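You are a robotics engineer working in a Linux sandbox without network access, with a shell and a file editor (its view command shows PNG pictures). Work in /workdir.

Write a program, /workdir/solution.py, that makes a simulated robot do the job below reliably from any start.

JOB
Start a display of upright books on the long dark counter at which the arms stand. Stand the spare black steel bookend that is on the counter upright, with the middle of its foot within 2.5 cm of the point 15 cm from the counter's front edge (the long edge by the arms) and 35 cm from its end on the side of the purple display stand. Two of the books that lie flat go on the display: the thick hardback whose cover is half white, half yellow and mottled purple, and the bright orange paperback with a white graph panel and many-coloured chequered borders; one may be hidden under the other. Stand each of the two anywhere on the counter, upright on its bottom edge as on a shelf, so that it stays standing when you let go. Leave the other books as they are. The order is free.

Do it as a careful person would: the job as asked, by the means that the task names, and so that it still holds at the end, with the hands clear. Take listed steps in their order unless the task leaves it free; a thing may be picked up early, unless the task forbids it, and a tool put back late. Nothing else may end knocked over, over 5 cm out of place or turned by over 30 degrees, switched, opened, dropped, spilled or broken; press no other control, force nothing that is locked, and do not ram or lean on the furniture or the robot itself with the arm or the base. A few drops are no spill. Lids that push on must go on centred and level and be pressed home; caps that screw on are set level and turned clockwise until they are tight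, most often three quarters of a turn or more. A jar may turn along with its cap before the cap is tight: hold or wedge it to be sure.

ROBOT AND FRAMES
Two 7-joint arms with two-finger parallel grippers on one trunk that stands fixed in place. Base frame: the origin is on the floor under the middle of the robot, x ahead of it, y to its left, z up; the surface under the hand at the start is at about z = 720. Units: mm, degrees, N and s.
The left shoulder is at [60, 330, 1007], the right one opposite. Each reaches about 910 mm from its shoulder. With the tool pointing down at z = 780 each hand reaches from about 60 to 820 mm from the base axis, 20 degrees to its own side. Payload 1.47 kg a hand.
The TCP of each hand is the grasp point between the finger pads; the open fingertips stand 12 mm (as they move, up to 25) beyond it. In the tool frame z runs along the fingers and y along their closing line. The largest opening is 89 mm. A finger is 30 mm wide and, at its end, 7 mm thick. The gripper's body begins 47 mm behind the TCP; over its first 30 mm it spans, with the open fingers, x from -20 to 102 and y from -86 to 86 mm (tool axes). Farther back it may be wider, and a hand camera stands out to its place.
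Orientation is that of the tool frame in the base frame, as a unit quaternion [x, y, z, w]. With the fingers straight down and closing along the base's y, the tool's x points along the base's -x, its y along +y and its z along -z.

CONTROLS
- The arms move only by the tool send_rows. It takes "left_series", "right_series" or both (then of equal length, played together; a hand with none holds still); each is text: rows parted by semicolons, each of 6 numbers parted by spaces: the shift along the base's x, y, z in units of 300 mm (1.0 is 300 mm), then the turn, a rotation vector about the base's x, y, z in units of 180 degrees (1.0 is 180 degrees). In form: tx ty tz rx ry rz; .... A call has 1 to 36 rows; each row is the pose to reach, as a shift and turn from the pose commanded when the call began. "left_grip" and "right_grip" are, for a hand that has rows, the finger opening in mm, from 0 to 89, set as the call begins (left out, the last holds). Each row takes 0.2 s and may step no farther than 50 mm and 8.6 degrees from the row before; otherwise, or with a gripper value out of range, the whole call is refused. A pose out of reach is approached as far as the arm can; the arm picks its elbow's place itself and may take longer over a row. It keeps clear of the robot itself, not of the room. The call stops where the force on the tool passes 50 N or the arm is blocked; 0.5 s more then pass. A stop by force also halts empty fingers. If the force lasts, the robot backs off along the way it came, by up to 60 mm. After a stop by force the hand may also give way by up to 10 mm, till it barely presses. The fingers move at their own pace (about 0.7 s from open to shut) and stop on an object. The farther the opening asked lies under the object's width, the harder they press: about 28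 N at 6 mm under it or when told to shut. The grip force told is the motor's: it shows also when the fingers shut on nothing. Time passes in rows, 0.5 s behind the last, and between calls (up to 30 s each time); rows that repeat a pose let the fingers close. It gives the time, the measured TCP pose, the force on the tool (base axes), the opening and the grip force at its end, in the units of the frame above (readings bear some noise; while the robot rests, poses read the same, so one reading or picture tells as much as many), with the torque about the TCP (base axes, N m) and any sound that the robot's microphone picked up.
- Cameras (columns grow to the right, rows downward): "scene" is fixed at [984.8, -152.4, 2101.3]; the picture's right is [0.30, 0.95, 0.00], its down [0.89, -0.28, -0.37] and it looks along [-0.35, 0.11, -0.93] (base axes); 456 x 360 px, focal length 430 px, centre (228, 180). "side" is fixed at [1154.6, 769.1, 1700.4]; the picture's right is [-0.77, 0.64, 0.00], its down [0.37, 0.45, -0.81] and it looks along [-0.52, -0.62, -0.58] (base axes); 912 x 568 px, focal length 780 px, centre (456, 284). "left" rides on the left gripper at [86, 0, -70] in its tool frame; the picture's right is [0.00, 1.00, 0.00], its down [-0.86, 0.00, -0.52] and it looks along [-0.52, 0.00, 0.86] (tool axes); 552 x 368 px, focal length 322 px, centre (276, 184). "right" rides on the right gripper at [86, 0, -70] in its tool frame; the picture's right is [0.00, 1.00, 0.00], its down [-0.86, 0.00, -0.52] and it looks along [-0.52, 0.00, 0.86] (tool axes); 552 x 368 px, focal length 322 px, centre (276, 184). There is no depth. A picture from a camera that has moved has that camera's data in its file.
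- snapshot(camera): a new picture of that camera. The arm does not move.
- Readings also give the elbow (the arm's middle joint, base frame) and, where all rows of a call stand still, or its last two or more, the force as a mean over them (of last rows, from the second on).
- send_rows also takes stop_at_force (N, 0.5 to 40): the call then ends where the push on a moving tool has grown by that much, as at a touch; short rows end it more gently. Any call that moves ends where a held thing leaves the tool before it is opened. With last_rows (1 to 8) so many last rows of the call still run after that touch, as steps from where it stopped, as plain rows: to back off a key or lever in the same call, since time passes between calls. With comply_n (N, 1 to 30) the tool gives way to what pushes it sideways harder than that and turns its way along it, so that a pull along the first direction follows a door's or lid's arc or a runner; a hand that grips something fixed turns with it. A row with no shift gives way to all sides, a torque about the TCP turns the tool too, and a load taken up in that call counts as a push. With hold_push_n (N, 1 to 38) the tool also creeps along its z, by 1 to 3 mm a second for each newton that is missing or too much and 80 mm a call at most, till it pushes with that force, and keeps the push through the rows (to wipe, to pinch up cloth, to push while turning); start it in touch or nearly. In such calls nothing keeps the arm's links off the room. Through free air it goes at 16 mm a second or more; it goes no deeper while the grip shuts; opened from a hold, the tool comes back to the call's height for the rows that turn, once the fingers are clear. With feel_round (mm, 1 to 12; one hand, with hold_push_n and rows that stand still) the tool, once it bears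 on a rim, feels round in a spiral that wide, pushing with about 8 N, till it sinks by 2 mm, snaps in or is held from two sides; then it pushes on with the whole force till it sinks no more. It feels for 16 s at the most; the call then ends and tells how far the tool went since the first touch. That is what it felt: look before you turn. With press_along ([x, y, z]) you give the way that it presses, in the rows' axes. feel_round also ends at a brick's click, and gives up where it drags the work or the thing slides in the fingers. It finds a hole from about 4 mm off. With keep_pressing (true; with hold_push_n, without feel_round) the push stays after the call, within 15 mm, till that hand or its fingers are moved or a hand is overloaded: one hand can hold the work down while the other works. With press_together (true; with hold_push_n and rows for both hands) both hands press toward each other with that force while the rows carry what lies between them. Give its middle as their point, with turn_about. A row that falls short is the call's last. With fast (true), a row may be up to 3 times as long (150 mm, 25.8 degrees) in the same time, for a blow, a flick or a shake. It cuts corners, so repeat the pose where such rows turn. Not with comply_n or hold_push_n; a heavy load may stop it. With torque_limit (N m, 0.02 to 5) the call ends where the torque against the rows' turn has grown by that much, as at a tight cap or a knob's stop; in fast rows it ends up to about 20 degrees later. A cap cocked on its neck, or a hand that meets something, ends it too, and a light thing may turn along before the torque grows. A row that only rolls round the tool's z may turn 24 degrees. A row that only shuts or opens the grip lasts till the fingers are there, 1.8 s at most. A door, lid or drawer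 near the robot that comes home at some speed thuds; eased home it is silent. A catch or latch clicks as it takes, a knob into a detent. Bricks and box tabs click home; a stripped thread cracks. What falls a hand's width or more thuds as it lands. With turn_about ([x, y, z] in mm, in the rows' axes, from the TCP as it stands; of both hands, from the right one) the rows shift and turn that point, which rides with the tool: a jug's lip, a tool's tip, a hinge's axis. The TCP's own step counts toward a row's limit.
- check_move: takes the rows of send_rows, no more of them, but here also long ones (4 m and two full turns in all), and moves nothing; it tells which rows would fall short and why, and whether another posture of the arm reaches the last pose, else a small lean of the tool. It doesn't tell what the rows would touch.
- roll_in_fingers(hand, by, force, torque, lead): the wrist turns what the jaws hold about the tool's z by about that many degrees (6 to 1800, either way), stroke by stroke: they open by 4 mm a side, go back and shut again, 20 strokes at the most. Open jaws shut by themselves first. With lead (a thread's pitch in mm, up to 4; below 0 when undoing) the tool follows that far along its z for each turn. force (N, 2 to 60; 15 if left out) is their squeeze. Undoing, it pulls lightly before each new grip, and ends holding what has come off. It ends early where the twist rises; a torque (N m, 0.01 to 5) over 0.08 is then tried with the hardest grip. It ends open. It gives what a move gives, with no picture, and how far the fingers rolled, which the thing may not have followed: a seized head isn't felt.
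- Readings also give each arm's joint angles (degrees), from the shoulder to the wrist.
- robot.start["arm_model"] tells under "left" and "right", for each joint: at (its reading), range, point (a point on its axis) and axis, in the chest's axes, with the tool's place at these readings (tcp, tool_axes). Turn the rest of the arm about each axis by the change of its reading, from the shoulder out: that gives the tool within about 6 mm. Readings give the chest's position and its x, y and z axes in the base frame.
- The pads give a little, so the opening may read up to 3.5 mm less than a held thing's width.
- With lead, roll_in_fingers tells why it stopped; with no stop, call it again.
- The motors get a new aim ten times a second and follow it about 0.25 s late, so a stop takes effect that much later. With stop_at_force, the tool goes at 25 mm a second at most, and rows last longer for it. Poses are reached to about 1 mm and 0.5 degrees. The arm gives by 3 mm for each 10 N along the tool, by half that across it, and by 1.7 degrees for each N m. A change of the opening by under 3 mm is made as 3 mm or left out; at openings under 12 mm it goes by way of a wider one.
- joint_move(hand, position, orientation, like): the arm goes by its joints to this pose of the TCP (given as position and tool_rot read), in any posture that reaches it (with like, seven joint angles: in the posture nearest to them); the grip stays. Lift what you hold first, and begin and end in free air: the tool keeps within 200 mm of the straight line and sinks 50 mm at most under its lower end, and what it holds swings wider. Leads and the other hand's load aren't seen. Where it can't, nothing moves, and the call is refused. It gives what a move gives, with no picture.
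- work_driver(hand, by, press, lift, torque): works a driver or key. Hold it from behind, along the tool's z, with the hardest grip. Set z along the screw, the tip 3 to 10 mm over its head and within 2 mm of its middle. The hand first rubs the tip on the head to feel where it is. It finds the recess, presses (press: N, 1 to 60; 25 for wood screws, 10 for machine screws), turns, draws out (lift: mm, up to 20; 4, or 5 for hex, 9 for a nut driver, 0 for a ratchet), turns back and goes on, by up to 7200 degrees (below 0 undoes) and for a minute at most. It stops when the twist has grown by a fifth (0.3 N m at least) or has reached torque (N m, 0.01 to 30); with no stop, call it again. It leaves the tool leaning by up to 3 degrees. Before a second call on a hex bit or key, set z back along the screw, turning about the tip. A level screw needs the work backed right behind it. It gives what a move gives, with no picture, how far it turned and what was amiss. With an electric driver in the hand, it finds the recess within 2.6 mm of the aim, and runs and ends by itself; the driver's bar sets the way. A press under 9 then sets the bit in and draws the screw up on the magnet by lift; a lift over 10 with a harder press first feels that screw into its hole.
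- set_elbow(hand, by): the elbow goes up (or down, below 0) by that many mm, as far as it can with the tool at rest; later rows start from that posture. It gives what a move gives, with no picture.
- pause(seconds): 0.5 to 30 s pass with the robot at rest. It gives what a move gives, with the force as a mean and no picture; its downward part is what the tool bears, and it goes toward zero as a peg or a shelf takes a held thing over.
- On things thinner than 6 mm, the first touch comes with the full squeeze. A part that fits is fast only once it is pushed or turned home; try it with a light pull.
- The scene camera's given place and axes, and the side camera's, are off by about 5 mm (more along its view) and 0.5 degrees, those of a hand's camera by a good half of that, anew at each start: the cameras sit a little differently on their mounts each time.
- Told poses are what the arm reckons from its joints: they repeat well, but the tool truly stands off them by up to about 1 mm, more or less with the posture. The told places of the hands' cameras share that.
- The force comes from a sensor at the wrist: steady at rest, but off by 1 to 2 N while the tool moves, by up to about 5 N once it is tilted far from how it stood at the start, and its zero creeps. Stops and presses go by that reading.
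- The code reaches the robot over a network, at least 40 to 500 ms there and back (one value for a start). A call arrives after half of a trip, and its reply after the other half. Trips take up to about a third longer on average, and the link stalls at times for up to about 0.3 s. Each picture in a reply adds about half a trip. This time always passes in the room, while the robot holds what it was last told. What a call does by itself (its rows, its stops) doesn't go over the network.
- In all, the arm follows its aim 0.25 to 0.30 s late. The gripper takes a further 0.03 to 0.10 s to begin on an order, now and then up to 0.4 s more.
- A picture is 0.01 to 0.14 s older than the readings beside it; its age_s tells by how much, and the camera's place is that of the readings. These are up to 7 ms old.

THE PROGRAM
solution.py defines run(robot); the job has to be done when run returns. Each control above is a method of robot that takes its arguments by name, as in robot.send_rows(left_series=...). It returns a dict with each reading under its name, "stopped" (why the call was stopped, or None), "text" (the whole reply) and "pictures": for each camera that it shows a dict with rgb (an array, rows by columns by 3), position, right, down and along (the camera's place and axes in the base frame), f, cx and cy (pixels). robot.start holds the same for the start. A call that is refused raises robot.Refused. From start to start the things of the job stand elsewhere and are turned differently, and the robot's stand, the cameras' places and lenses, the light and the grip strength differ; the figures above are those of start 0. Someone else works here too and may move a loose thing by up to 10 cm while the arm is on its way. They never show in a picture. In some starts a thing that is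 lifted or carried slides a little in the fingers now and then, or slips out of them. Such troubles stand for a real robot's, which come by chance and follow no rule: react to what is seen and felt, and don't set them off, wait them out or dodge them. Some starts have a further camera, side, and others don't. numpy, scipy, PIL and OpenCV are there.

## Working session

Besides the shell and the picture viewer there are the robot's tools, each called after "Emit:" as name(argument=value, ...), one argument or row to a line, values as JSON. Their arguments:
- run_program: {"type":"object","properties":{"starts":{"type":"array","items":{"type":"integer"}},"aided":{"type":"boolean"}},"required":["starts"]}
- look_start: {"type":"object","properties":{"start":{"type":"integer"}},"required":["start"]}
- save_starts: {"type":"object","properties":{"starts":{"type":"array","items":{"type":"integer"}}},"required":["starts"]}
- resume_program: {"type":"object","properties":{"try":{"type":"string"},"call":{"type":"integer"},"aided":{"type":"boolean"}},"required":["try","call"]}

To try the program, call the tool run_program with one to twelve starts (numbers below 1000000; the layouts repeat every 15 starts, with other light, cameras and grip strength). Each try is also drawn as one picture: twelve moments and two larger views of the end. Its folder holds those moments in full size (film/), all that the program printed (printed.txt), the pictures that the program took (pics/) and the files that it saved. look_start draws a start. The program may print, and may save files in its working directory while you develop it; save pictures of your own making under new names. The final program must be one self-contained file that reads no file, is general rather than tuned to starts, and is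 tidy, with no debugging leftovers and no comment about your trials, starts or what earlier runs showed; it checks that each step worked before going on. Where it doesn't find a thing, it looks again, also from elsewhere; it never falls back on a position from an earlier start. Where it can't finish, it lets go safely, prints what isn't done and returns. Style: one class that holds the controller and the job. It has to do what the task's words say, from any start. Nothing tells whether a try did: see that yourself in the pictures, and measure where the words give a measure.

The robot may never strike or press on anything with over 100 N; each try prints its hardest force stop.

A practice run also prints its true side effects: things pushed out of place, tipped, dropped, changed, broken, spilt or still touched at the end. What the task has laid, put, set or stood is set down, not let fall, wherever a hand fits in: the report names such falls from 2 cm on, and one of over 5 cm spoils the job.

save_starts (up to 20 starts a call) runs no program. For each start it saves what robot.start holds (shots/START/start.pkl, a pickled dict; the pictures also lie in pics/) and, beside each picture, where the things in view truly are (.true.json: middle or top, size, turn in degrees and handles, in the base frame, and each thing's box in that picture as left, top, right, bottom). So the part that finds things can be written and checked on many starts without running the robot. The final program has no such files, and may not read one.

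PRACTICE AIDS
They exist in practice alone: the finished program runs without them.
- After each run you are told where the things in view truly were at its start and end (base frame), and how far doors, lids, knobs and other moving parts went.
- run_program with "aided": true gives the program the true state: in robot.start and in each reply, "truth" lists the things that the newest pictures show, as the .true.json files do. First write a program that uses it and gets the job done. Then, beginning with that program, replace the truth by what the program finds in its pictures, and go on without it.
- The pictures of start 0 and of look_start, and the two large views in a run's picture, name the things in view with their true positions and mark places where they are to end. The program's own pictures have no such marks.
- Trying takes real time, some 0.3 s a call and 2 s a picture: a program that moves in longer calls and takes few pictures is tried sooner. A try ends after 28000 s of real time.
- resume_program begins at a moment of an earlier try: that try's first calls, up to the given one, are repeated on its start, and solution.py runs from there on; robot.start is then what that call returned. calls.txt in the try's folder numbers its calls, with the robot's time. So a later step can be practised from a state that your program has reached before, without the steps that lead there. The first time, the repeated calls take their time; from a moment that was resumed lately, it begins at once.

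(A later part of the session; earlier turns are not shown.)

Emit:
run_program(
  starts=[101,102,103,104,105,106,107,108,109,110,111,112],
  aided=true,
)

```text
start 101: the program ran to its end; ended at 274 s after 145 calls; force stops 0; side effects: none; picture: runs/010_start101/film.png
truly, at the start (base frame, mm): spare bookend middle [382.0, 271.0, 817.0], turned -71.0 degrees; table top top [597.0, -50.0, 720.0], turned -90.0 degrees; writing handbook hardback middle [729.0, -175.0, 821.0], turned 90.0 degrees; highland journeys paperback middle [770.0, -170.0, 790.0], turned 90.0 degrees; back half of the writing handbook hardback middle [729.0, -175.0, 840.0], turned to -0.0 degrees (shut 0.0, open 178.0); slip pad middle [548.0, 350.0, 724.0], turned 2.0 degrees; back half of the highland journeys paperback middle [770.0, -170.0, 805.0], turned to -0.0 degrees (shut 0.0, open 178.0); ink pad middle [534.0, 490.0, 727.0], turned -90.0 degrees
truly, at the end (base frame, mm): spare bookend middle [390.0, 223.0, 817.0], turned -89.0 degrees; table top top [597.0, -50.0, 720.0], turned -90.0 degrees; writing handbook hardback middle [393.0, 82.0, 826.0], turned 0.0 degrees; highland journeys paperback middle [392.0, -49.0, 828.0], turned 0.0 degrees; barcode scanner trigger middle [541.0, -625.0, 845.0], turned to -0.0 degrees (shut 0.0, open 12.0); barcode scanner middle [575.0, -625.0, 816.0], turned -90.0 degrees
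truly, parts that move: back half of the writing handbook hardback turns from 0 (shut) to 178 (open) degrees: -0 at the start, -0 to -0 on the way, -0 at the end; back half of the highland journeys paperback turns from 0 (shut) to 178 (open) degrees: -0 at the start, -0 to -0 on the way, -0 at the end; barcode scanner trigger turns from 0 (shut) to 12 (open) degrees: -0 at the start, -0 to -0 on the way, -0 at the end; ink pad lid turns from 0 (shut) to 178 (open) degrees: 178 at the start, 178 to 178 on the way, 178 at the end; back half of the business basics paperback turns from 0 (shut) to 178 (open) degrees: -0 at the start, -0 to -0 on the way, -0 at the end; back half of the hundred years paperback turns from 0 (shut) to 178 (open) degrees: -0 at the start, -0 to -0 on the way, -0 at the end; front half of the school diaries paperback turns from 0 (shut) to 178 (open) degrees: -0 at the start, -0 to -0 on the way, -0 at the end; back half of the world letters paperback turns from 0 (shut) to 178 (open) degrees: -0 at the start, -0 to -0 on the way, -0 at the end
The display stands.

start 102: the program ran to its end; ended at 289 s after 168 calls; force stops 0; side effects: none; picture: runs/010_start102/film.png
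truly, at the start (base frame, mm): spare bookend middle [374.0, 334.0, 817.0], turned -98.0 degrees; table top top [647.0, 0.0, 720.0], turned -90.0 degrees; writing handbook hardback middle [779.0, -125.0, 821.0], turned 90.0 degrees; highland journeys paperback middle [820.0, -120.0, 790.0], turned 90.0 degrees; slip pad middle [598.0, 400.0, 724.0], turned 2.0 degrees; back half of the writing handbook hardback middle [779.0, -125.0, 840.0], turned to -0.0 degrees (shut 0.0, open 178.0); ink pad middle [584.0, 540.0, 727.0], turned -90.0 degrees; ink pad lid middle [658.0, 540.0, 723.0], turned to 178.0 degrees (shut 0.0, open 178.0); back half of the highland journeys paperback middle [820.0, -120.0, 805.0], turned to -0.0 degrees (shut 0.0, open 178.0); sponge middle [580.0, -470.0, 736.0]
truly, at the end (base frame, mm): spare bookend middle [439.0, 276.0, 817.0], turned -90.0 degrees; table top top [647.0, 0.0, 720.0], turned -90.0 degrees; writing handbook hardback middle [435.0, 137.0, 826.0], turned 0.0 degrees; highland journeys paperback middle [433.0, 5.0, 828.0], turned 0.0 degrees; barcode scanner trigger middle [591.0, -575.0, 845.0], turned to -0.0 degrees (shut 0.0, open 12.0); barcode scanner middle [625.0, -575.0, 816.0], turned -90.0 degrees
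truly, parts that move: back half of the writing handbook hardback turns from 0 (shut) to 178 (open) degrees: -0 at the start, -0 to -0 on the way, -0 at the end; ink pad lid turns from 0 (shut) to 178 (open) degrees: 178 at the start, 178 to 178 on the way, 178 at the end; back half of the highland journeys paperback turns from 0 (shut) to 178 (open) degrees: -0 at the start, -0 to -0 on the way, -0 at the end; barcode scanner trigger turns from 0 (shut) to 12 (open) degrees: -0 at the start, -0 to -0 on the way, -0 at the end; back half of the business basics paperback turns from 0 (shut) to 178 (open) degrees: -0 at the start, -0 to -0 on the way, -0 at the end; back half of the hundred years paperback turns from 0 (shut) to 178 (open) degrees: -0 at the start, -0 to -0 on the way, -0 at the end; front half of the school diaries paperback turns from 0 (shut) to 178 (open) degrees: -0 at the start, -0 to -0 on the way, -0 at the end; back half of the world letters paperback turns from 0 (shut) to 178 (open) degrees: -0 at the start, -0 to -0 on the way, -0 at the end
The display stands.

start 103: the program ran to its end; ended at 254 s after 145 calls; force stops 0; side effects: none; picture: runs/010_start103/film.png
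truly, at the start (base frame, mm): spare bookend middle [288.0, 288.0, 817.0], turned 58.0 degrees; table top top [547.0, -50.0, 720.0], turned -90.0 degrees; writing handbook hardback middle [679.0, -175.0, 821.0], turned 90.0 degrees; highland journeys paperback middle [720.0, -170.0, 790.0], turned 90.0 degrees; back half of the writing handbook hardback middle [679.0, -175.0, 840.0], turned to -0.0 degrees (shut 0.0, open 178.0); back half of the highland journeys paperback middle [720.0, -170.0, 805.0], turned to -0.0 degrees (shut 0.0, open 178.0); slip pad middle [498.0, 350.0, 724.0], turned 2.0 degrees; back half of the business basics paperback middle [767.0, -165.0, 776.0], turned to -0.0 degrees (shut 0.0, open 178.0); back half of the hundred years paperback middle [749.0, -163.0, 753.0], turned to -0.0 degrees (shut 0.0, open 178.0); business basics paperback middle [768.0, -166.0, 765.0], turned -80.0 degrees; hundred years paperback middle [749.0, -163.0, 740.0], turned -120.0 degrees; ink pad middle [484.0, 490.0, 727.0], turned -90.0 degrees
truly, at the end (base frame, mm): spare bookend middle [341.0, 228.0, 817.0], turned 90.0 degrees; table top top [547.0, -50.0, 720.0], turned -90.0 degrees; writing handbook hardback middle [343.0, 86.0, 826.0], turned 0.0 degrees; highland journeys paperback middle [342.0, -42.0, 828.0], turned 0.0 degrees; barcode scanner trigger middle [491.0, -625.0, 845.0], turned to -0.0 degrees (shut 0.0, open 12.0); barcode scanner middle [525.0, -625.0, 816.0], turned -90.0 degrees; sponge middle [480.0, -520.0, 736.0]
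truly, parts that move: back half of the writing handbook hardback turns from 0 (shut) to 178 (open) degrees: -0 at the start, -0 to -0 on the way, -0 at the end; back half of the highland journeys paperback turns from 0 (shut) to 178 (open) degrees: -0 at the start, -0 to -0 on the way, 0 at the end; back half of the business basics paperback turns from 0 (shut) to 178 (open) degrees: -0 at the start, -0 to -0 on the way, -0 at the end; back half of the hundred years paperback turns from 0 (shut) to 178 (open) degrees: -0 at the start, -0 to -0 on the way, -0 at the end; ink pad lid turns from 0 (shut) to 178 (open) degrees: 178 at the start, 178 to 178 on the way, 178 at the end; barcode scanner trigger turns from 0 (shut) to 12 (open) degrees: -0 at the start, -0 to -0 on the way, -0 at the end; front half of the school diaries paperback turns from 0 (shut) to 178 (open) degrees: -0 at the start, -0 to -0 on the way, -0 at the end; back half of the world letters paperback turns from 0 (shut) to 178 (open) degrees: -0 at the start, -0 to -0 on the way, -0 at the end
The display stands.

start 104: the program ran to its end; ended at 352 s after 164 calls; force stops 0; side effects: none; picture: runs/010_start104/film.png
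truly, at the start (base frame, mm): spare bookend middle [381.0, -235.0, 817.0], turned 141.0 degrees; table top top [597.0, -100.0, 720.0], turned -90.0 degrees; writing handbook hardback middle [729.0, -225.0, 821.0], turned 90.0 degrees; highland journeys paperback middle [770.0, -220.0, 790.0], turned 90.0 degrees; back half of the writing handbook hardback middle [729.0, -225.0, 840.0], turned to -0.0 degrees (shut 0.0, open 178.0); back half of the highland journeys paperback middle [770.0, -220.0, 805.0], turned to -0.0 degrees (shut 0.0, open 178.0); sponge middle [530.0, -570.0, 736.0]; slip pad middle [548.0, 300.0, 724.0], turned 2.0 degrees
truly, at the end (base frame, mm): spare bookend middle [395.0, 176.0, 817.0], turned 90.0 degrees; table top top [597.0, -100.0, 720.0], turned -90.0 degrees; writing handbook hardback middle [395.0, 35.0, 826.0], turned 0.0 degrees; highland journeys paperback middle [392.0, -96.0, 828.0], turned 0.0 degrees; barcode scanner trigger middle [541.0, -675.0, 845.0], turned to -0.0 degrees (shut 0.0, open 12.0); barcode scanner middle [575.0, -675.0, 816.0], turned -90.0 degrees
truly, parts that move: back half of the writing handbook hardback turns from 0 (shut) to 178 (open) degrees: -0 at the start, -0 to -0 on the way, -0 at the end; back half of the highland journeys paperback turns from 0 (shut) to 178 (open) degrees: -0 at the start, -0 to -0 on the way, -0 at the end; barcode scanner trigger turns from 0 (shut) to 12 (open) degrees: -0 at the start, -0 to -0 on the way, -0 at the end; back half of the hundred years paperback turns from 0 (shut) to 178 (open) degrees: -0 at the start, -0 to -0 on the way, -0 at the end; back half of the business basics paperback turns from 0 (shut) to 178 (open) degrees: -0 at the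 start, -0 to -0 on the way, -0 at the end; back half of the world letters paperback turns from 0 (shut) to 178 (open) degrees: -0 at the start, -0 to -0 on the way, -0 at the end; front half of the home almanac paperback turns from 0 (shut) to 178 (open) degrees: -0 at the start, -0 to -0 on the way, -0 at the end; front half of the old prose paperback turns from 0 (shut) to 178 (open) degrees: -0 at the start, -0 to -0 on the way, -0 at the end
The display stands.

start 105: the program ran to its end; ended at 264 s after 145 calls; force stops 0; side effects: none; picture: runs/010_start105/film.png
truly, at the start (base frame, mm): spare bookend middle [450.0, 169.0, 817.0], turned -90.0 degrees; table top top [597.0, -50.0, 720.0], turned -90.0 degrees; writing handbook hardback middle [729.0, -175.0, 821.0], turned 90.0 degrees; highland journeys paperback middle [770.0, -170.0, 790.0], turned 90.0 degrees; slip pad middle [548.0, 350.0, 724.0], turned 2.0 degrees; back half of the writing handbook hardback middle [729.0, -175.0, 840.0], turned to -0.0 degrees (shut 0.0, open 178.0); ink pad middle [534.0, 490.0, 727.0], turned -90.0 degrees; back half of the highland journeys paperback middle [770.0, -170.0, 805.0], turned to -0.0 degrees (shut 0.0, open 178.0); ink pad lid middle [608.0, 490.0, 723.0], turned to 178.0 degrees (shut 0.0, open 178.0); rubber stamp middle [680.0, 510.0, 759.0], turned -80.0 degrees; back half of the world letters paperback middle [818.0, 71.0, 761.0], turned to -0.0 degrees (shut 0.0, open 178.0); world letters paperback middle [818.0, 71.0, 754.0], turned -48.0 degrees
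truly, at the end (base frame, mm): spare bookend middle [397.0, 228.0, 817.0], turned -90.0 degrees; table top top [597.0, -50.0, 720.0], turned -90.0 degrees; writing handbook hardback middle [389.0, 87.0, 826.0], turned 0.0 degrees; highland journeys paperback middle [386.0, -45.0, 828.0], turned -1.0 degrees; barcode scanner trigger middle [541.0, -625.0, 845.0], turned to -0.0 degrees (shut 0.0, open 12.0); barcode scanner middle [575.0, -625.0, 816.0], turned -90.0 degrees
truly, parts that move: back half of the writing handbook hardback turns from 0 (shut) to 178 (open) degrees: -0 at the start, -0 to -0 on the way, 0 at the end; back half of the highland journeys paperback turns from 0 (shut) to 178 (open) degrees: -0 at the start, -0 to -0 on the way, -0 at the end; ink pad lid turns from 0 (shut) to 178 (open) degrees: 178 at the start, 178 to 178 on the way, 178 at the end; back half of the world letters paperback turns from 0 (shut) to 178 (open) degrees: -0 at the start, -0 to -0 on the way, -0 at the end; barcode scanner trigger turns from 0 (shut) to 12 (open) degrees: -0 at the start, -0 to -0 on the way, -0 at the end; front half of the home almanac paperback turns from 0 (shut) to 178 (open) degrees: -0 at the start, -0 to -0 on the way, -0 at the end; front half of the old prose paperback turns from 0 (shut) to 178 (open) degrees: -0 at the start, -0 to -0 on the way, -0 at the end; back half of the business basics paperback turns from 0 (shut) to 178 (open) degrees: -0 at the start, -0 to -0 on the way, -0 at the end
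The display stands.

start 106: the program ran to its end; ended at 313 s after 145 calls; force stops 0; side effects: none; picture: runs/010_start106/film.png
truly, at the start (base frame, mm): spare bookend middle [410.0, 100.0, 817.0], turned 61.0 degrees; table top top [597.0, -100.0, 720.0], turned -90.0 degrees; writing handbook hardback middle [729.0, -225.0, 821.0], turned 90.0 degrees; highland journeys paperback middle [770.0, -220.0, 790.0], turned 90.0 degrees; back half of the writing handbook hardback middle [729.0, -225.0, 840.0], turned to -0.0 degrees (shut 0.0, open 178.0); slip pad middle [548.0, 300.0, 724.0], turned 2.0 degrees
truly, at the end (base frame, mm): spare bookend middle [394.0, 174.0, 817.0], turned 90.0 degrees; table top top [597.0, -100.0, 720.0], turned -90.0 degrees; writing handbook hardback middle [396.0, 35.0, 826.0], turned 0.0 degrees; highland journeys paperback middle [395.0, -98.0, 828.0], turned 0.0 degrees; barcode scanner trigger middle [541.0, -675.0, 845.0], turned to -0.0 degrees (shut 0.0, open 12.0); barcode scanner middle [575.0, -675.0, 816.0], turned -90.0 degrees
truly, parts that move: back half of the writing handbook hardback turns from 0 (shut) to 178 (open) degrees: -0 at the start, -0 to -0 on the way, -0 at the end; barcode scanner trigger turns from 0 (shut) to 12 (open) degrees: -0 at the start, -0 to -0 on the way, -0 at the end; ink pad lid turns from 0 (shut) to 178 (open) degrees: 178 at the start, 178 to 178 on the way, 178 at the end; back half of the world letters paperback turns from 0 (shut) to 178 (open) degrees: -0 at the start, -0 to -0 on the way, -0 at the end; back half of the highland journeys paperback turns from 0 (shut) to 178 (open) degrees: -0 at the start, -0 to -0 on the way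, -0 at the end; back half of the business basics paperback turns from 0 (shut) to 178 (open) degrees: -0 at the start, -0 to -0 on the way, -0 at the end; back half of the hundred years paperback turns from 0 (shut) to 178 (open) degrees: -0 at the start, -0 to -0 on the way, -0 at the end; front half of the school diaries paperback turns from 0 (shut) to 178 (open) degrees: -0 at the start, -0 to -0 on the way, -0 at the end
The display stands.

start 107: the program ran to its end; ended at 285 s after 144 calls; force stops 0; side effects: none; picture: runs/010_start107/film.png
truly, at the start (base frame, mm): spare bookend middle [376.0, 210.0, 817.0], turned -173.0 degrees; table top top [597.0, -100.0, 720.0], turned -90.0 degrees; writing handbook hardback middle [729.0, -225.0, 821.0], turned 90.0 degrees; highland journeys paperback middle [770.0, -220.0, 790.0], turned 90.0 degrees; back half of the writing handbook hardback middle [729.0, -225.0, 840.0], turned to -0.0 degrees (shut 0.0, open 178.0); back half of the highland journeys paperback middle [770.0, -220.0, 805.0], turned to -0.0 degrees (shut 0.0, open 178.0); sponge middle [530.0, -570.0, 736.0]; back half of the business basics paperback middle [817.0, -215.0, 776.0], turned to -0.0 degrees (shut 0.0, open 178.0); back half of the hundred years paperback middle [799.0, -213.0, 753.0], turned to -0.0 degrees (shut 0.0, open 178.0); business basics paperback middle [818.0, -216.0, 765.0], turned -80.0 degrees; barcode scanner trigger middle [541.0, -675.0, 845.0], turned to -0.0 degrees (shut 0.0, open 12.0); hundred years paperback middle [799.0, -213.0, 740.0], turned -120.0 degrees; barcode scanner middle [575.0, -675.0, 816.0], turned -90.0 degrees; front half of the school diaries paperback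 middle [821.0, -168.0, 730.0], turned to -0.0 degrees (shut 0.0, open 178.0); school diaries paperback middle [821.0, -168.0, 723.0], turned -65.0 degrees; slip pad middle [548.0, 300.0, 724.0], turned 2.0 degrees
truly, at the end (base frame, mm): spare bookend middle [387.0, 171.0, 817.0], turned -90.0 degrees; table top top [597.0, -100.0, 720.0], turned -90.0 degrees; writing handbook hardback middle [391.0, 29.0, 826.0], turned 0.0 degrees; highland journeys paperback middle [387.0, -102.0, 828.0], turned 0.0 degrees; barcode scanner trigger middle [541.0, -675.0, 845.0], turned to -0.0 degrees (shut 0.0, open 12.0); barcode scanner middle [575.0, -675.0, 816.0], turned -90.0 degrees
truly, parts that move: back half of the writing handbook hardback turns from 0 (shut) to 178 (open) degrees: -0 at the start, -0 to -0 on the way, 0 at the end; back half of the highland journeys paperback turns from 0 (shut) to 178 (open) degrees: -0 at the start, -0 to -0 on the way, -0 at the end; back half of the business basics paperback turns from 0 (shut) to 178 (open) degrees: -0 at the start, -0 to -0 on the way, -0 at the end; back half of the hundred years paperback turns from 0 (shut) to 178 (open) degrees: -0 at the start, -0 to -0 on the way, -0 at the end; barcode scanner trigger turns from 0 (shut) to 12 (open) degrees: -0 at the start, -0 to -0 on the way, -0 at the end; front half of the school diaries paperback turns from 0 (shut) to 178 (open) degrees: -0 at the start, -0 to -0 on the way, -0 at the end; ink pad lid turns from 0 (shut) to 178 (open) degrees: 178 at the start, 178 to 178 on the way, 178 at the end; back half of the world letters paperback turns from 0 (shut) to 178 (open) degrees: -0 at the start, -0 to -0 on the way, -0 at the end
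The display stands.

start 108: the program ran to its end; ended at 351 s after 159 calls; force stops 0; side effects: none; picture: runs/010_start108/film.png
truly, at the start (base frame, mm): spare bookend middle [380.0, -102.0, 817.0], turned -34.0 degrees; table top top [597.0, -100.0, 720.0], turned -90.0 degrees; writing handbook hardback middle [729.0, -225.0, 821.0], turned 90.0 degrees; highland journeys paperback middle [770.0, -220.0, 790.0], turned 90.0 degrees; back half of the writing handbook hardback middle [729.0, -225.0, 840.0], turned to -0.0 degrees (shut 0.0, open 178.0); slip pad middle [548.0, 300.0, 724.0], turned 2.0 degrees; sponge middle [530.0, -570.0, 736.0]; back half of the highland journeys paperback middle [770.0, -220.0, 805.0], turned to -0.0 degrees (shut 0.0, open 178.0); barcode scanner trigger middle [541.0, -675.0, 845.0], turned to -0.0 degrees (shut 0.0, open 12.0); barcode scanner middle [575.0, -675.0, 816.0], turned -90.0 degrees; ink pad middle [534.0, 440.0, 727.0], turned -90.0 degrees
truly, at the end (base frame, mm): spare bookend middle [397.0, 177.0, 817.0], turned -90.0 degrees; table top top [597.0, -100.0, 720.0], turned -90.0 degrees; writing handbook hardback middle [394.0, 37.0, 826.0], turned 0.0 degrees; highland journeys paperback middle [397.0, -94.0, 828.0], turned 0.0 degrees; barcode scanner trigger middle [541.0, -675.0, 845.0], turned to -0.0 degrees (shut 0.0, open 12.0); barcode scanner middle [575.0, -675.0, 816.0], turned -90.0 degrees
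truly, parts that move: back half of the writing handbook hardback turns from 0 (shut) to 178 (open) degrees: -0 at the start, -0 to -0 on the way, -0 at the end; back half of the highland journeys paperback turns from 0 (shut) to 178 (open) degrees: -0 at the start, -0 to -0 on the way, -0 at the end; barcode scanner trigger turns from 0 (shut) to 12 (open) degrees: -0 at the start, -0 to -0 on the way, -0 at the end; back half of the hundred years paperback turns from 0 (shut) to 178 (open) degrees: -0 at the start, -0 to -0 on the way, -0 at the end; back half of the business basics paperback turns from 0 (shut) to 178 (open) degrees: -0 at the start, -0 to -0 on the way, -0 at the end; front half of the school diaries paperback turns from 0 (shut) to 178 (open) degrees: -0 at the start, -0 to -0 on the way, -0 at the end; back half of the world letters paperback turns from 0 (shut) to 178 (open) degrees: -0 at the start, -0 to -0 on the way, -0 at the end; ink pad lid turns from 0 (shut) to 178 (open) degrees: 178 at the start, 178 to 178 on the way, 178 at the end
The display stands.

start 109: the program ran to its end; ended at 276 s after 145 calls; force stops 0; side effects: none; picture: runs/010_start109/film.png
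truly, at the start (base frame, mm): spare bookend middle [333.0, -27.0, 817.0], turned -118.0 degrees; table top top [547.0, -50.0, 720.0], turned -90.0 degrees; writing handbook hardback middle [679.0, -175.0, 821.0], turned 90.0 degrees; highland journeys paperback middle [720.0, -170.0, 790.0], turned 90.0 degrees; back half of the writing handbook hardback middle [679.0, -175.0, 840.0], turned to -0.0 degrees (shut 0.0, open 178.0); slip pad middle [498.0, 350.0, 724.0], turned 2.0 degrees; back half of the world letters paperback middle [768.0, 71.0, 761.0], turned to -0.0 degrees (shut 0.0, open 178.0); world letters paperback middle [768.0, 71.0, 754.0], turned -48.0 degrees; back half of the highland journeys paperback middle [720.0, -170.0, 805.0], turned to -0.0 degrees (shut 0.0, open 178.0); front half of the old prose paperback middle [792.0, 92.0, 746.0], turned to -0.0 degrees (shut 0.0, open 178.0); front half of the home almanac paperback middle [782.0, 108.0, 730.0], turned to -0.0 degrees (shut 0.0, open 178.0); old prose paperback middle [792.0, 92.0, 738.0], turned -43.0 degrees; home almanac paperback middle [782.0, 108.0, 723.0], turned -54.0 degrees; sponge middle [480.0, -520.0, 736.0]
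truly, at the end (base frame, mm): spare bookend middle [353.0, 227.0, 817.0], turned -90.0 degrees; table top top [547.0, -50.0, 720.0], turned -90.0 degrees; writing handbook hardback middle [321.0, 87.0, 826.0], turned 0.0 degrees; highland journeys paperback middle [342.0, -46.0, 828.0], turned 0.0 degrees; barcode scanner trigger middle [491.0, -625.0, 845.0], turned to -0.0 degrees (shut 0.0, open 12.0); barcode scanner middle [525.0, -625.0, 816.0], turned -90.0 degrees; sponge middle [480.0, -520.0, 736.0]
truly, parts that move: back half of the writing handbook hardback turns from 0 (shut) to 178 (open) degrees: -0 at the start, -0 to -0 on the way, 0 at the end; back half of the world letters paperback turns from 0 (shut) to 178 (open) degrees: -0 at the start, -0 to -0 on the way, -0 at the end; back half of the highland journeys paperback turns from 0 (shut) to 178 (open) degrees: -0 at the start, -0 to -0 on the way, -0 at the end; front half of the old prose paperback turns from 0 (shut) to 178 (open) degrees: -0 at the start, -0 to -0 on the way, -0 at the end; front half of the home almanac paperback turns from 0 (shut) to 178 (open) degrees: -0 at the start, -0 to -0 on the way, -0 at the end; ink pad lid turns from 0 (shut) to 178 (open) degrees: 178 at the start, 178 to 178 on the way, 178 at the end; barcode scanner trigger turns from 0 (shut) to 12 (open) degrees: -0 at the start, -0 to -0 on the way, -0 at the end; back half of the business basics paperback turns from 0 (shut) to 178 (open) degrees: -0 at the start, -0 to -0 on the way, -0 at the end
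The display stands.

start 110: the program ran to its end; ended at 270 s after 145 calls; force stops 0; side effects: none; picture: runs/010_start110/film.png
truly, at the start (base frame, mm): spare bookend middle [279.0, 175.0, 817.0], turned -113.0 degrees; table top top [547.0, -50.0, 720.0], turned -90.0 degrees; writing handbook hardback middle [679.0, -175.0, 821.0], turned 90.0 degrees; highland journeys paperback middle [720.0, -170.0, 790.0], turned 90.0 degrees; slip pad middle [498.0, 350.0, 724.0], turned 2.0 degrees; back half of the writing handbook hardback middle [679.0, -175.0, 840.0], turned to -0.0 degrees (shut 0.0, open 178.0); back half of the world letters paperback middle [768.0, 71.0, 761.0], turned to -0.0 degrees (shut 0.0, open 178.0); world letters paperback middle [768.0, 71.0, 754.0], turned -48.0 degrees; front half of the home almanac paperback middle [782.0, 108.0, 730.0], turned to -0.0 degrees (shut 0.0, open 178.0); front half of the old prose paperback middle [792.0, 92.0, 746.0], turned to -0.0 degrees (shut 0.0, open 178.0); home almanac paperback middle [782.0, 108.0, 723.0], turned -54.0 degrees; old prose paperback middle [792.0, 92.0, 738.0], turned -43.0 degrees; back half of the highland journeys paperback middle [720.0, -170.0, 805.0], turned to -0.0 degrees (shut 0.0, open 178.0); ink pad middle [484.0, 490.0, 727.0], turned -90.0 degrees; ink pad lid middle [558.0, 490.0, 723.0], turned to 178.0 degrees (shut 0.0, open 178.0); rubber stamp middle [630.0, 510.0, 759.0], turned -80.0 degrees
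truly, at the end (base frame, mm): spare bookend middle [347.0, 225.0, 817.0], turned -90.0 degrees; table top top [547.0, -50.0, 720.0], turned -90.0 degrees; writing handbook hardback middle [342.0, 86.0, 826.0], turned 0.0 degrees; highland journeys paperback middle [339.0, -46.0, 828.0], turned 0.0 degrees; barcode scanner trigger middle [491.0, -625.0, 845.0], turned to -0.0 degrees (shut 0.0, open 12.0); barcode scanner middle [525.0, -625.0, 816.0], turned -90.0 degrees; sponge middle [480.0, -520.0, 736.0]
truly, parts that move: back half of the writing handbook hardback turns from 0 (shut) to 178 (open) degrees: -0 at the start, -0 to -0 on the way, -0 at the end; back half of the world letters paperback turns from 0 (shut) to 178 (open) degrees: -0 at the start, -0 to -0 on the way, -0 at the end; front half of the home almanac paperback turns from 0 (shut) to 178 (open) degrees: -0 at the start, -0 to -0 on the way, -0 at the end; front half of the old prose paperback turns from 0 (shut) to 178 (open) degrees: -0 at the start, -0 to -0 on the way, -0 at the end; back half of the highland journeys paperback turns from 0 (shut) to 178 (open) degrees: -0 at the start, -0 to -0 on the way, -0 at the end; ink pad lid turns from 0 (shut) to 178 (open) degrees: 178 at the start, 178 to 178 on the way, 178 at the end; back half of the business basics paperback turns from 0 (shut) to 178 (open) degrees: -0 at the start, -0 to -0 on the way, -0 at the end; back half of the hundred years paperback turns from 0 (shut) to 178 (open) degrees: -0 at the start, -0 to -0 on the way, -0 at the end
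The display stands.

start 111: the program ran to its end; ended at 352 s after 175 calls; force stops 0; side effects: none; picture: runs/010_start111/film.png
truly, at the start (base frame, mm): spare bookend middle [411.0, -27.0, 817.0], turned -31.0 degrees; table top top [647.0, 0.0, 720.0], turned -90.0 degrees; writing handbook hardback middle [779.0, -125.0, 821.0], turned 90.0 degrees; highland journeys paperback middle [820.0, -120.0, 790.0], turned 90.0 degrees; back half of the writing handbook hardback middle [779.0, -125.0, 840.0], turned to -0.0 degrees (shut 0.0, open 178.0); back half of the highland journeys paperback middle [820.0, -120.0, 805.0], turned to -0.0 degrees (shut 0.0, open 178.0); sponge middle [580.0, -470.0, 736.0]; back half of the business basics paperback middle [867.0, -115.0, 776.0], turned to -0.0 degrees (shut 0.0, open 178.0); back half of the hundred years paperback middle [849.0, -113.0, 753.0], turned to -0.0 degrees (shut 0.0, open 178.0); barcode scanner trigger middle [591.0, -575.0, 845.0], turned to -0.0 degrees (shut 0.0, open 12.0); business basics paperback middle [868.0, -116.0, 765.0], turned -80.0 degrees; barcode scanner middle [625.0, -575.0, 816.0], turned -90.0 degrees; hundred years paperback middle [849.0, -113.0, 740.0], turned -120.0 degrees; front half of the school diaries paperback middle [871.0, -68.0, 730.0], turned to -0.0 degrees (shut 0.0, open 178.0); school diaries paperback middle [871.0, -68.0, 723.0], turned -65.0 degrees; slip pad middle [598.0, 400.0, 724.0], turned 2.0 degrees
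truly, at the end (base frame, mm): spare bookend middle [444.0, 270.0, 817.0], turned -90.0 degrees; table top top [647.0, 0.0, 720.0], turned -90.0 degrees; writing handbook hardback middle [442.0, 131.0, 826.0], turned 0.0 degrees; highland journeys paperback middle [429.0, -2.0, 828.0], turned 0.0 degrees; barcode scanner trigger middle [591.0, -575.0, 845.0], turned to -0.0 degrees (shut 0.0, open 12.0); barcode scanner middle [625.0, -575.0, 816.0], turned -90.0 degrees
truly, parts that move: back half of the writing handbook hardback turns from 0 (shut) to 178 (open) degrees: -0 at the start, -0 to -0 on the way, -0 at the end; back half of the highland journeys paperback turns from 0 (shut) to 178 (open) degrees: -0 at the start, -0 to -0 on the way, -0 at the end; back half of the business basics paperback turns from 0 (shut) to 178 (open) degrees: -0 at the start, -0 to -0 on the way, -0 at the end; back half of the hundred years paperback turns from 0 (shut) to 178 (open) degrees: -0 at the start, -0 to -0 on the way, -0 at the end; barcode scanner trigger turns from 0 (shut) to 12 (open) degrees: -0 at the start, -0 to -0 on the way, -0 at the end; front half of the school diaries paperback turns from 0 (shut) to 178 (open) degrees: -0 at the start, -0 to -0 on the way, -0 at the end; ink pad lid turns from 0 (shut) to 178 (open) degrees: 178 at the start, 178 to 178 on the way, 178 at the end; back half of the world letters paperback turns from 0 (shut) to 178 (open) degrees: -0 at the start, -0 to -0 on the way, -0 at the end
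The display stands.

start 112: the program ran to its end; ended at 298 s after 149 calls; force stops 0; side effects: none; picture: runs/010_start112/film.png
truly, at the start (base frame, mm): spare bookend middle [401.0, 147.0, 817.0], turned -133.0 degrees; table top top [597.0, 0.0, 720.0], turned -90.0 degrees; writing handbook hardback middle [729.0, -125.0, 821.0], turned 90.0 degrees; highland journeys paperback middle [770.0, -120.0, 790.0], turned 90.0 degrees; back half of the writing handbook hardback middle [729.0, -125.0, 840.0], turned to -0.0 degrees (shut 0.0, open 178.0); slip pad middle [548.0, 400.0, 724.0], turned 2.0 degrees; back half of the highland journeys paperback middle [770.0, -120.0, 805.0], turned to -0.0 degrees (shut 0.0, open 178.0); sponge middle [530.0, -470.0, 736.0]; barcode scanner trigger middle [541.0, -575.0, 845.0], turned to -0.0 degrees (shut 0.0, open 12.0); barcode scanner middle [575.0, -575.0, 816.0], turned -90.0 degrees; ink pad middle [534.0, 540.0, 727.0], turned -90.0 degrees; back half of the business basics paperback middle [817.0, -115.0, 776.0], turned to -0.0 degrees (shut 0.0, open 178.0); back half of the hundred years paperback middle [799.0, -113.0, 753.0], turned to -0.0 degrees (shut 0.0, open 178.0); business basics paperback middle [818.0, -116.0, 765.0], turned -80.0 degrees; hundred years paperback middle [799.0, -113.0, 740.0], turned -120.0 degrees; ink pad lid middle [608.0, 540.0, 723.0], turned to 178.0 degrees (shut 0.0, open 178.0)
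truly, at the end (base frame, mm): spare bookend middle [399.0, 272.0, 817.0], turned -90.0 degrees; table top top [597.0, 0.0, 720.0], turned -90.0 degrees; writing handbook hardback middle [391.0, 130.0, 826.0], turned 0.0 degrees; highland journeys paperback middle [361.0, -110.0, 727.0], turned 71.0 degrees; barcode scanner trigger middle [541.0, -575.0, 845.0], turned to -0.0 degrees (shut 0.0, open 12.0); barcode scanner middle [575.0, -575.0, 816.0], turned -90.0 degrees; sponge middle [530.0, -470.0, 736.0]
truly, parts that move: back half of the writing handbook hardback turns from 0 (shut) to 178 (open) degrees: -0 at the start, -0 to -0 on the way, 0 at the end; back half of the highland journeys paperback turns from 0 (shut) to 178 (open) degrees: -0 at the start, -0 to -0 on the way, -0 at the end; barcode scanner trigger turns from 0 (shut) to 12 (open) degrees: -0 at the start, -0 to -0 on the way, -0 at the end; back half of the business basics paperback turns from 0 (shut) to 178 (open) degrees: -0 at the start, -0 to -0 on the way, -0 at the end; back half of the hundred years paperback turns from 0 (shut) to 178 (open) degrees: -0 at the start, -0 to -0 on the way, -0 at the end; ink pad lid turns from 0 (shut) to 178 (open) degrees: 178 at the start, 178 to 178 on the way, 178 at the end; back half of the world letters paperback turns from 0 (shut) to 178 (open) degrees: -0 at the start, -0 to -0 on the way, -0 at the end; front half of the school diaries paperback turns from 0 (shut) to 178 (open) degrees: -0 at the start, -0 to -0 on the way, -0 at the end
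Stopped: not found lying flat: paperback
Not done: paperback
```

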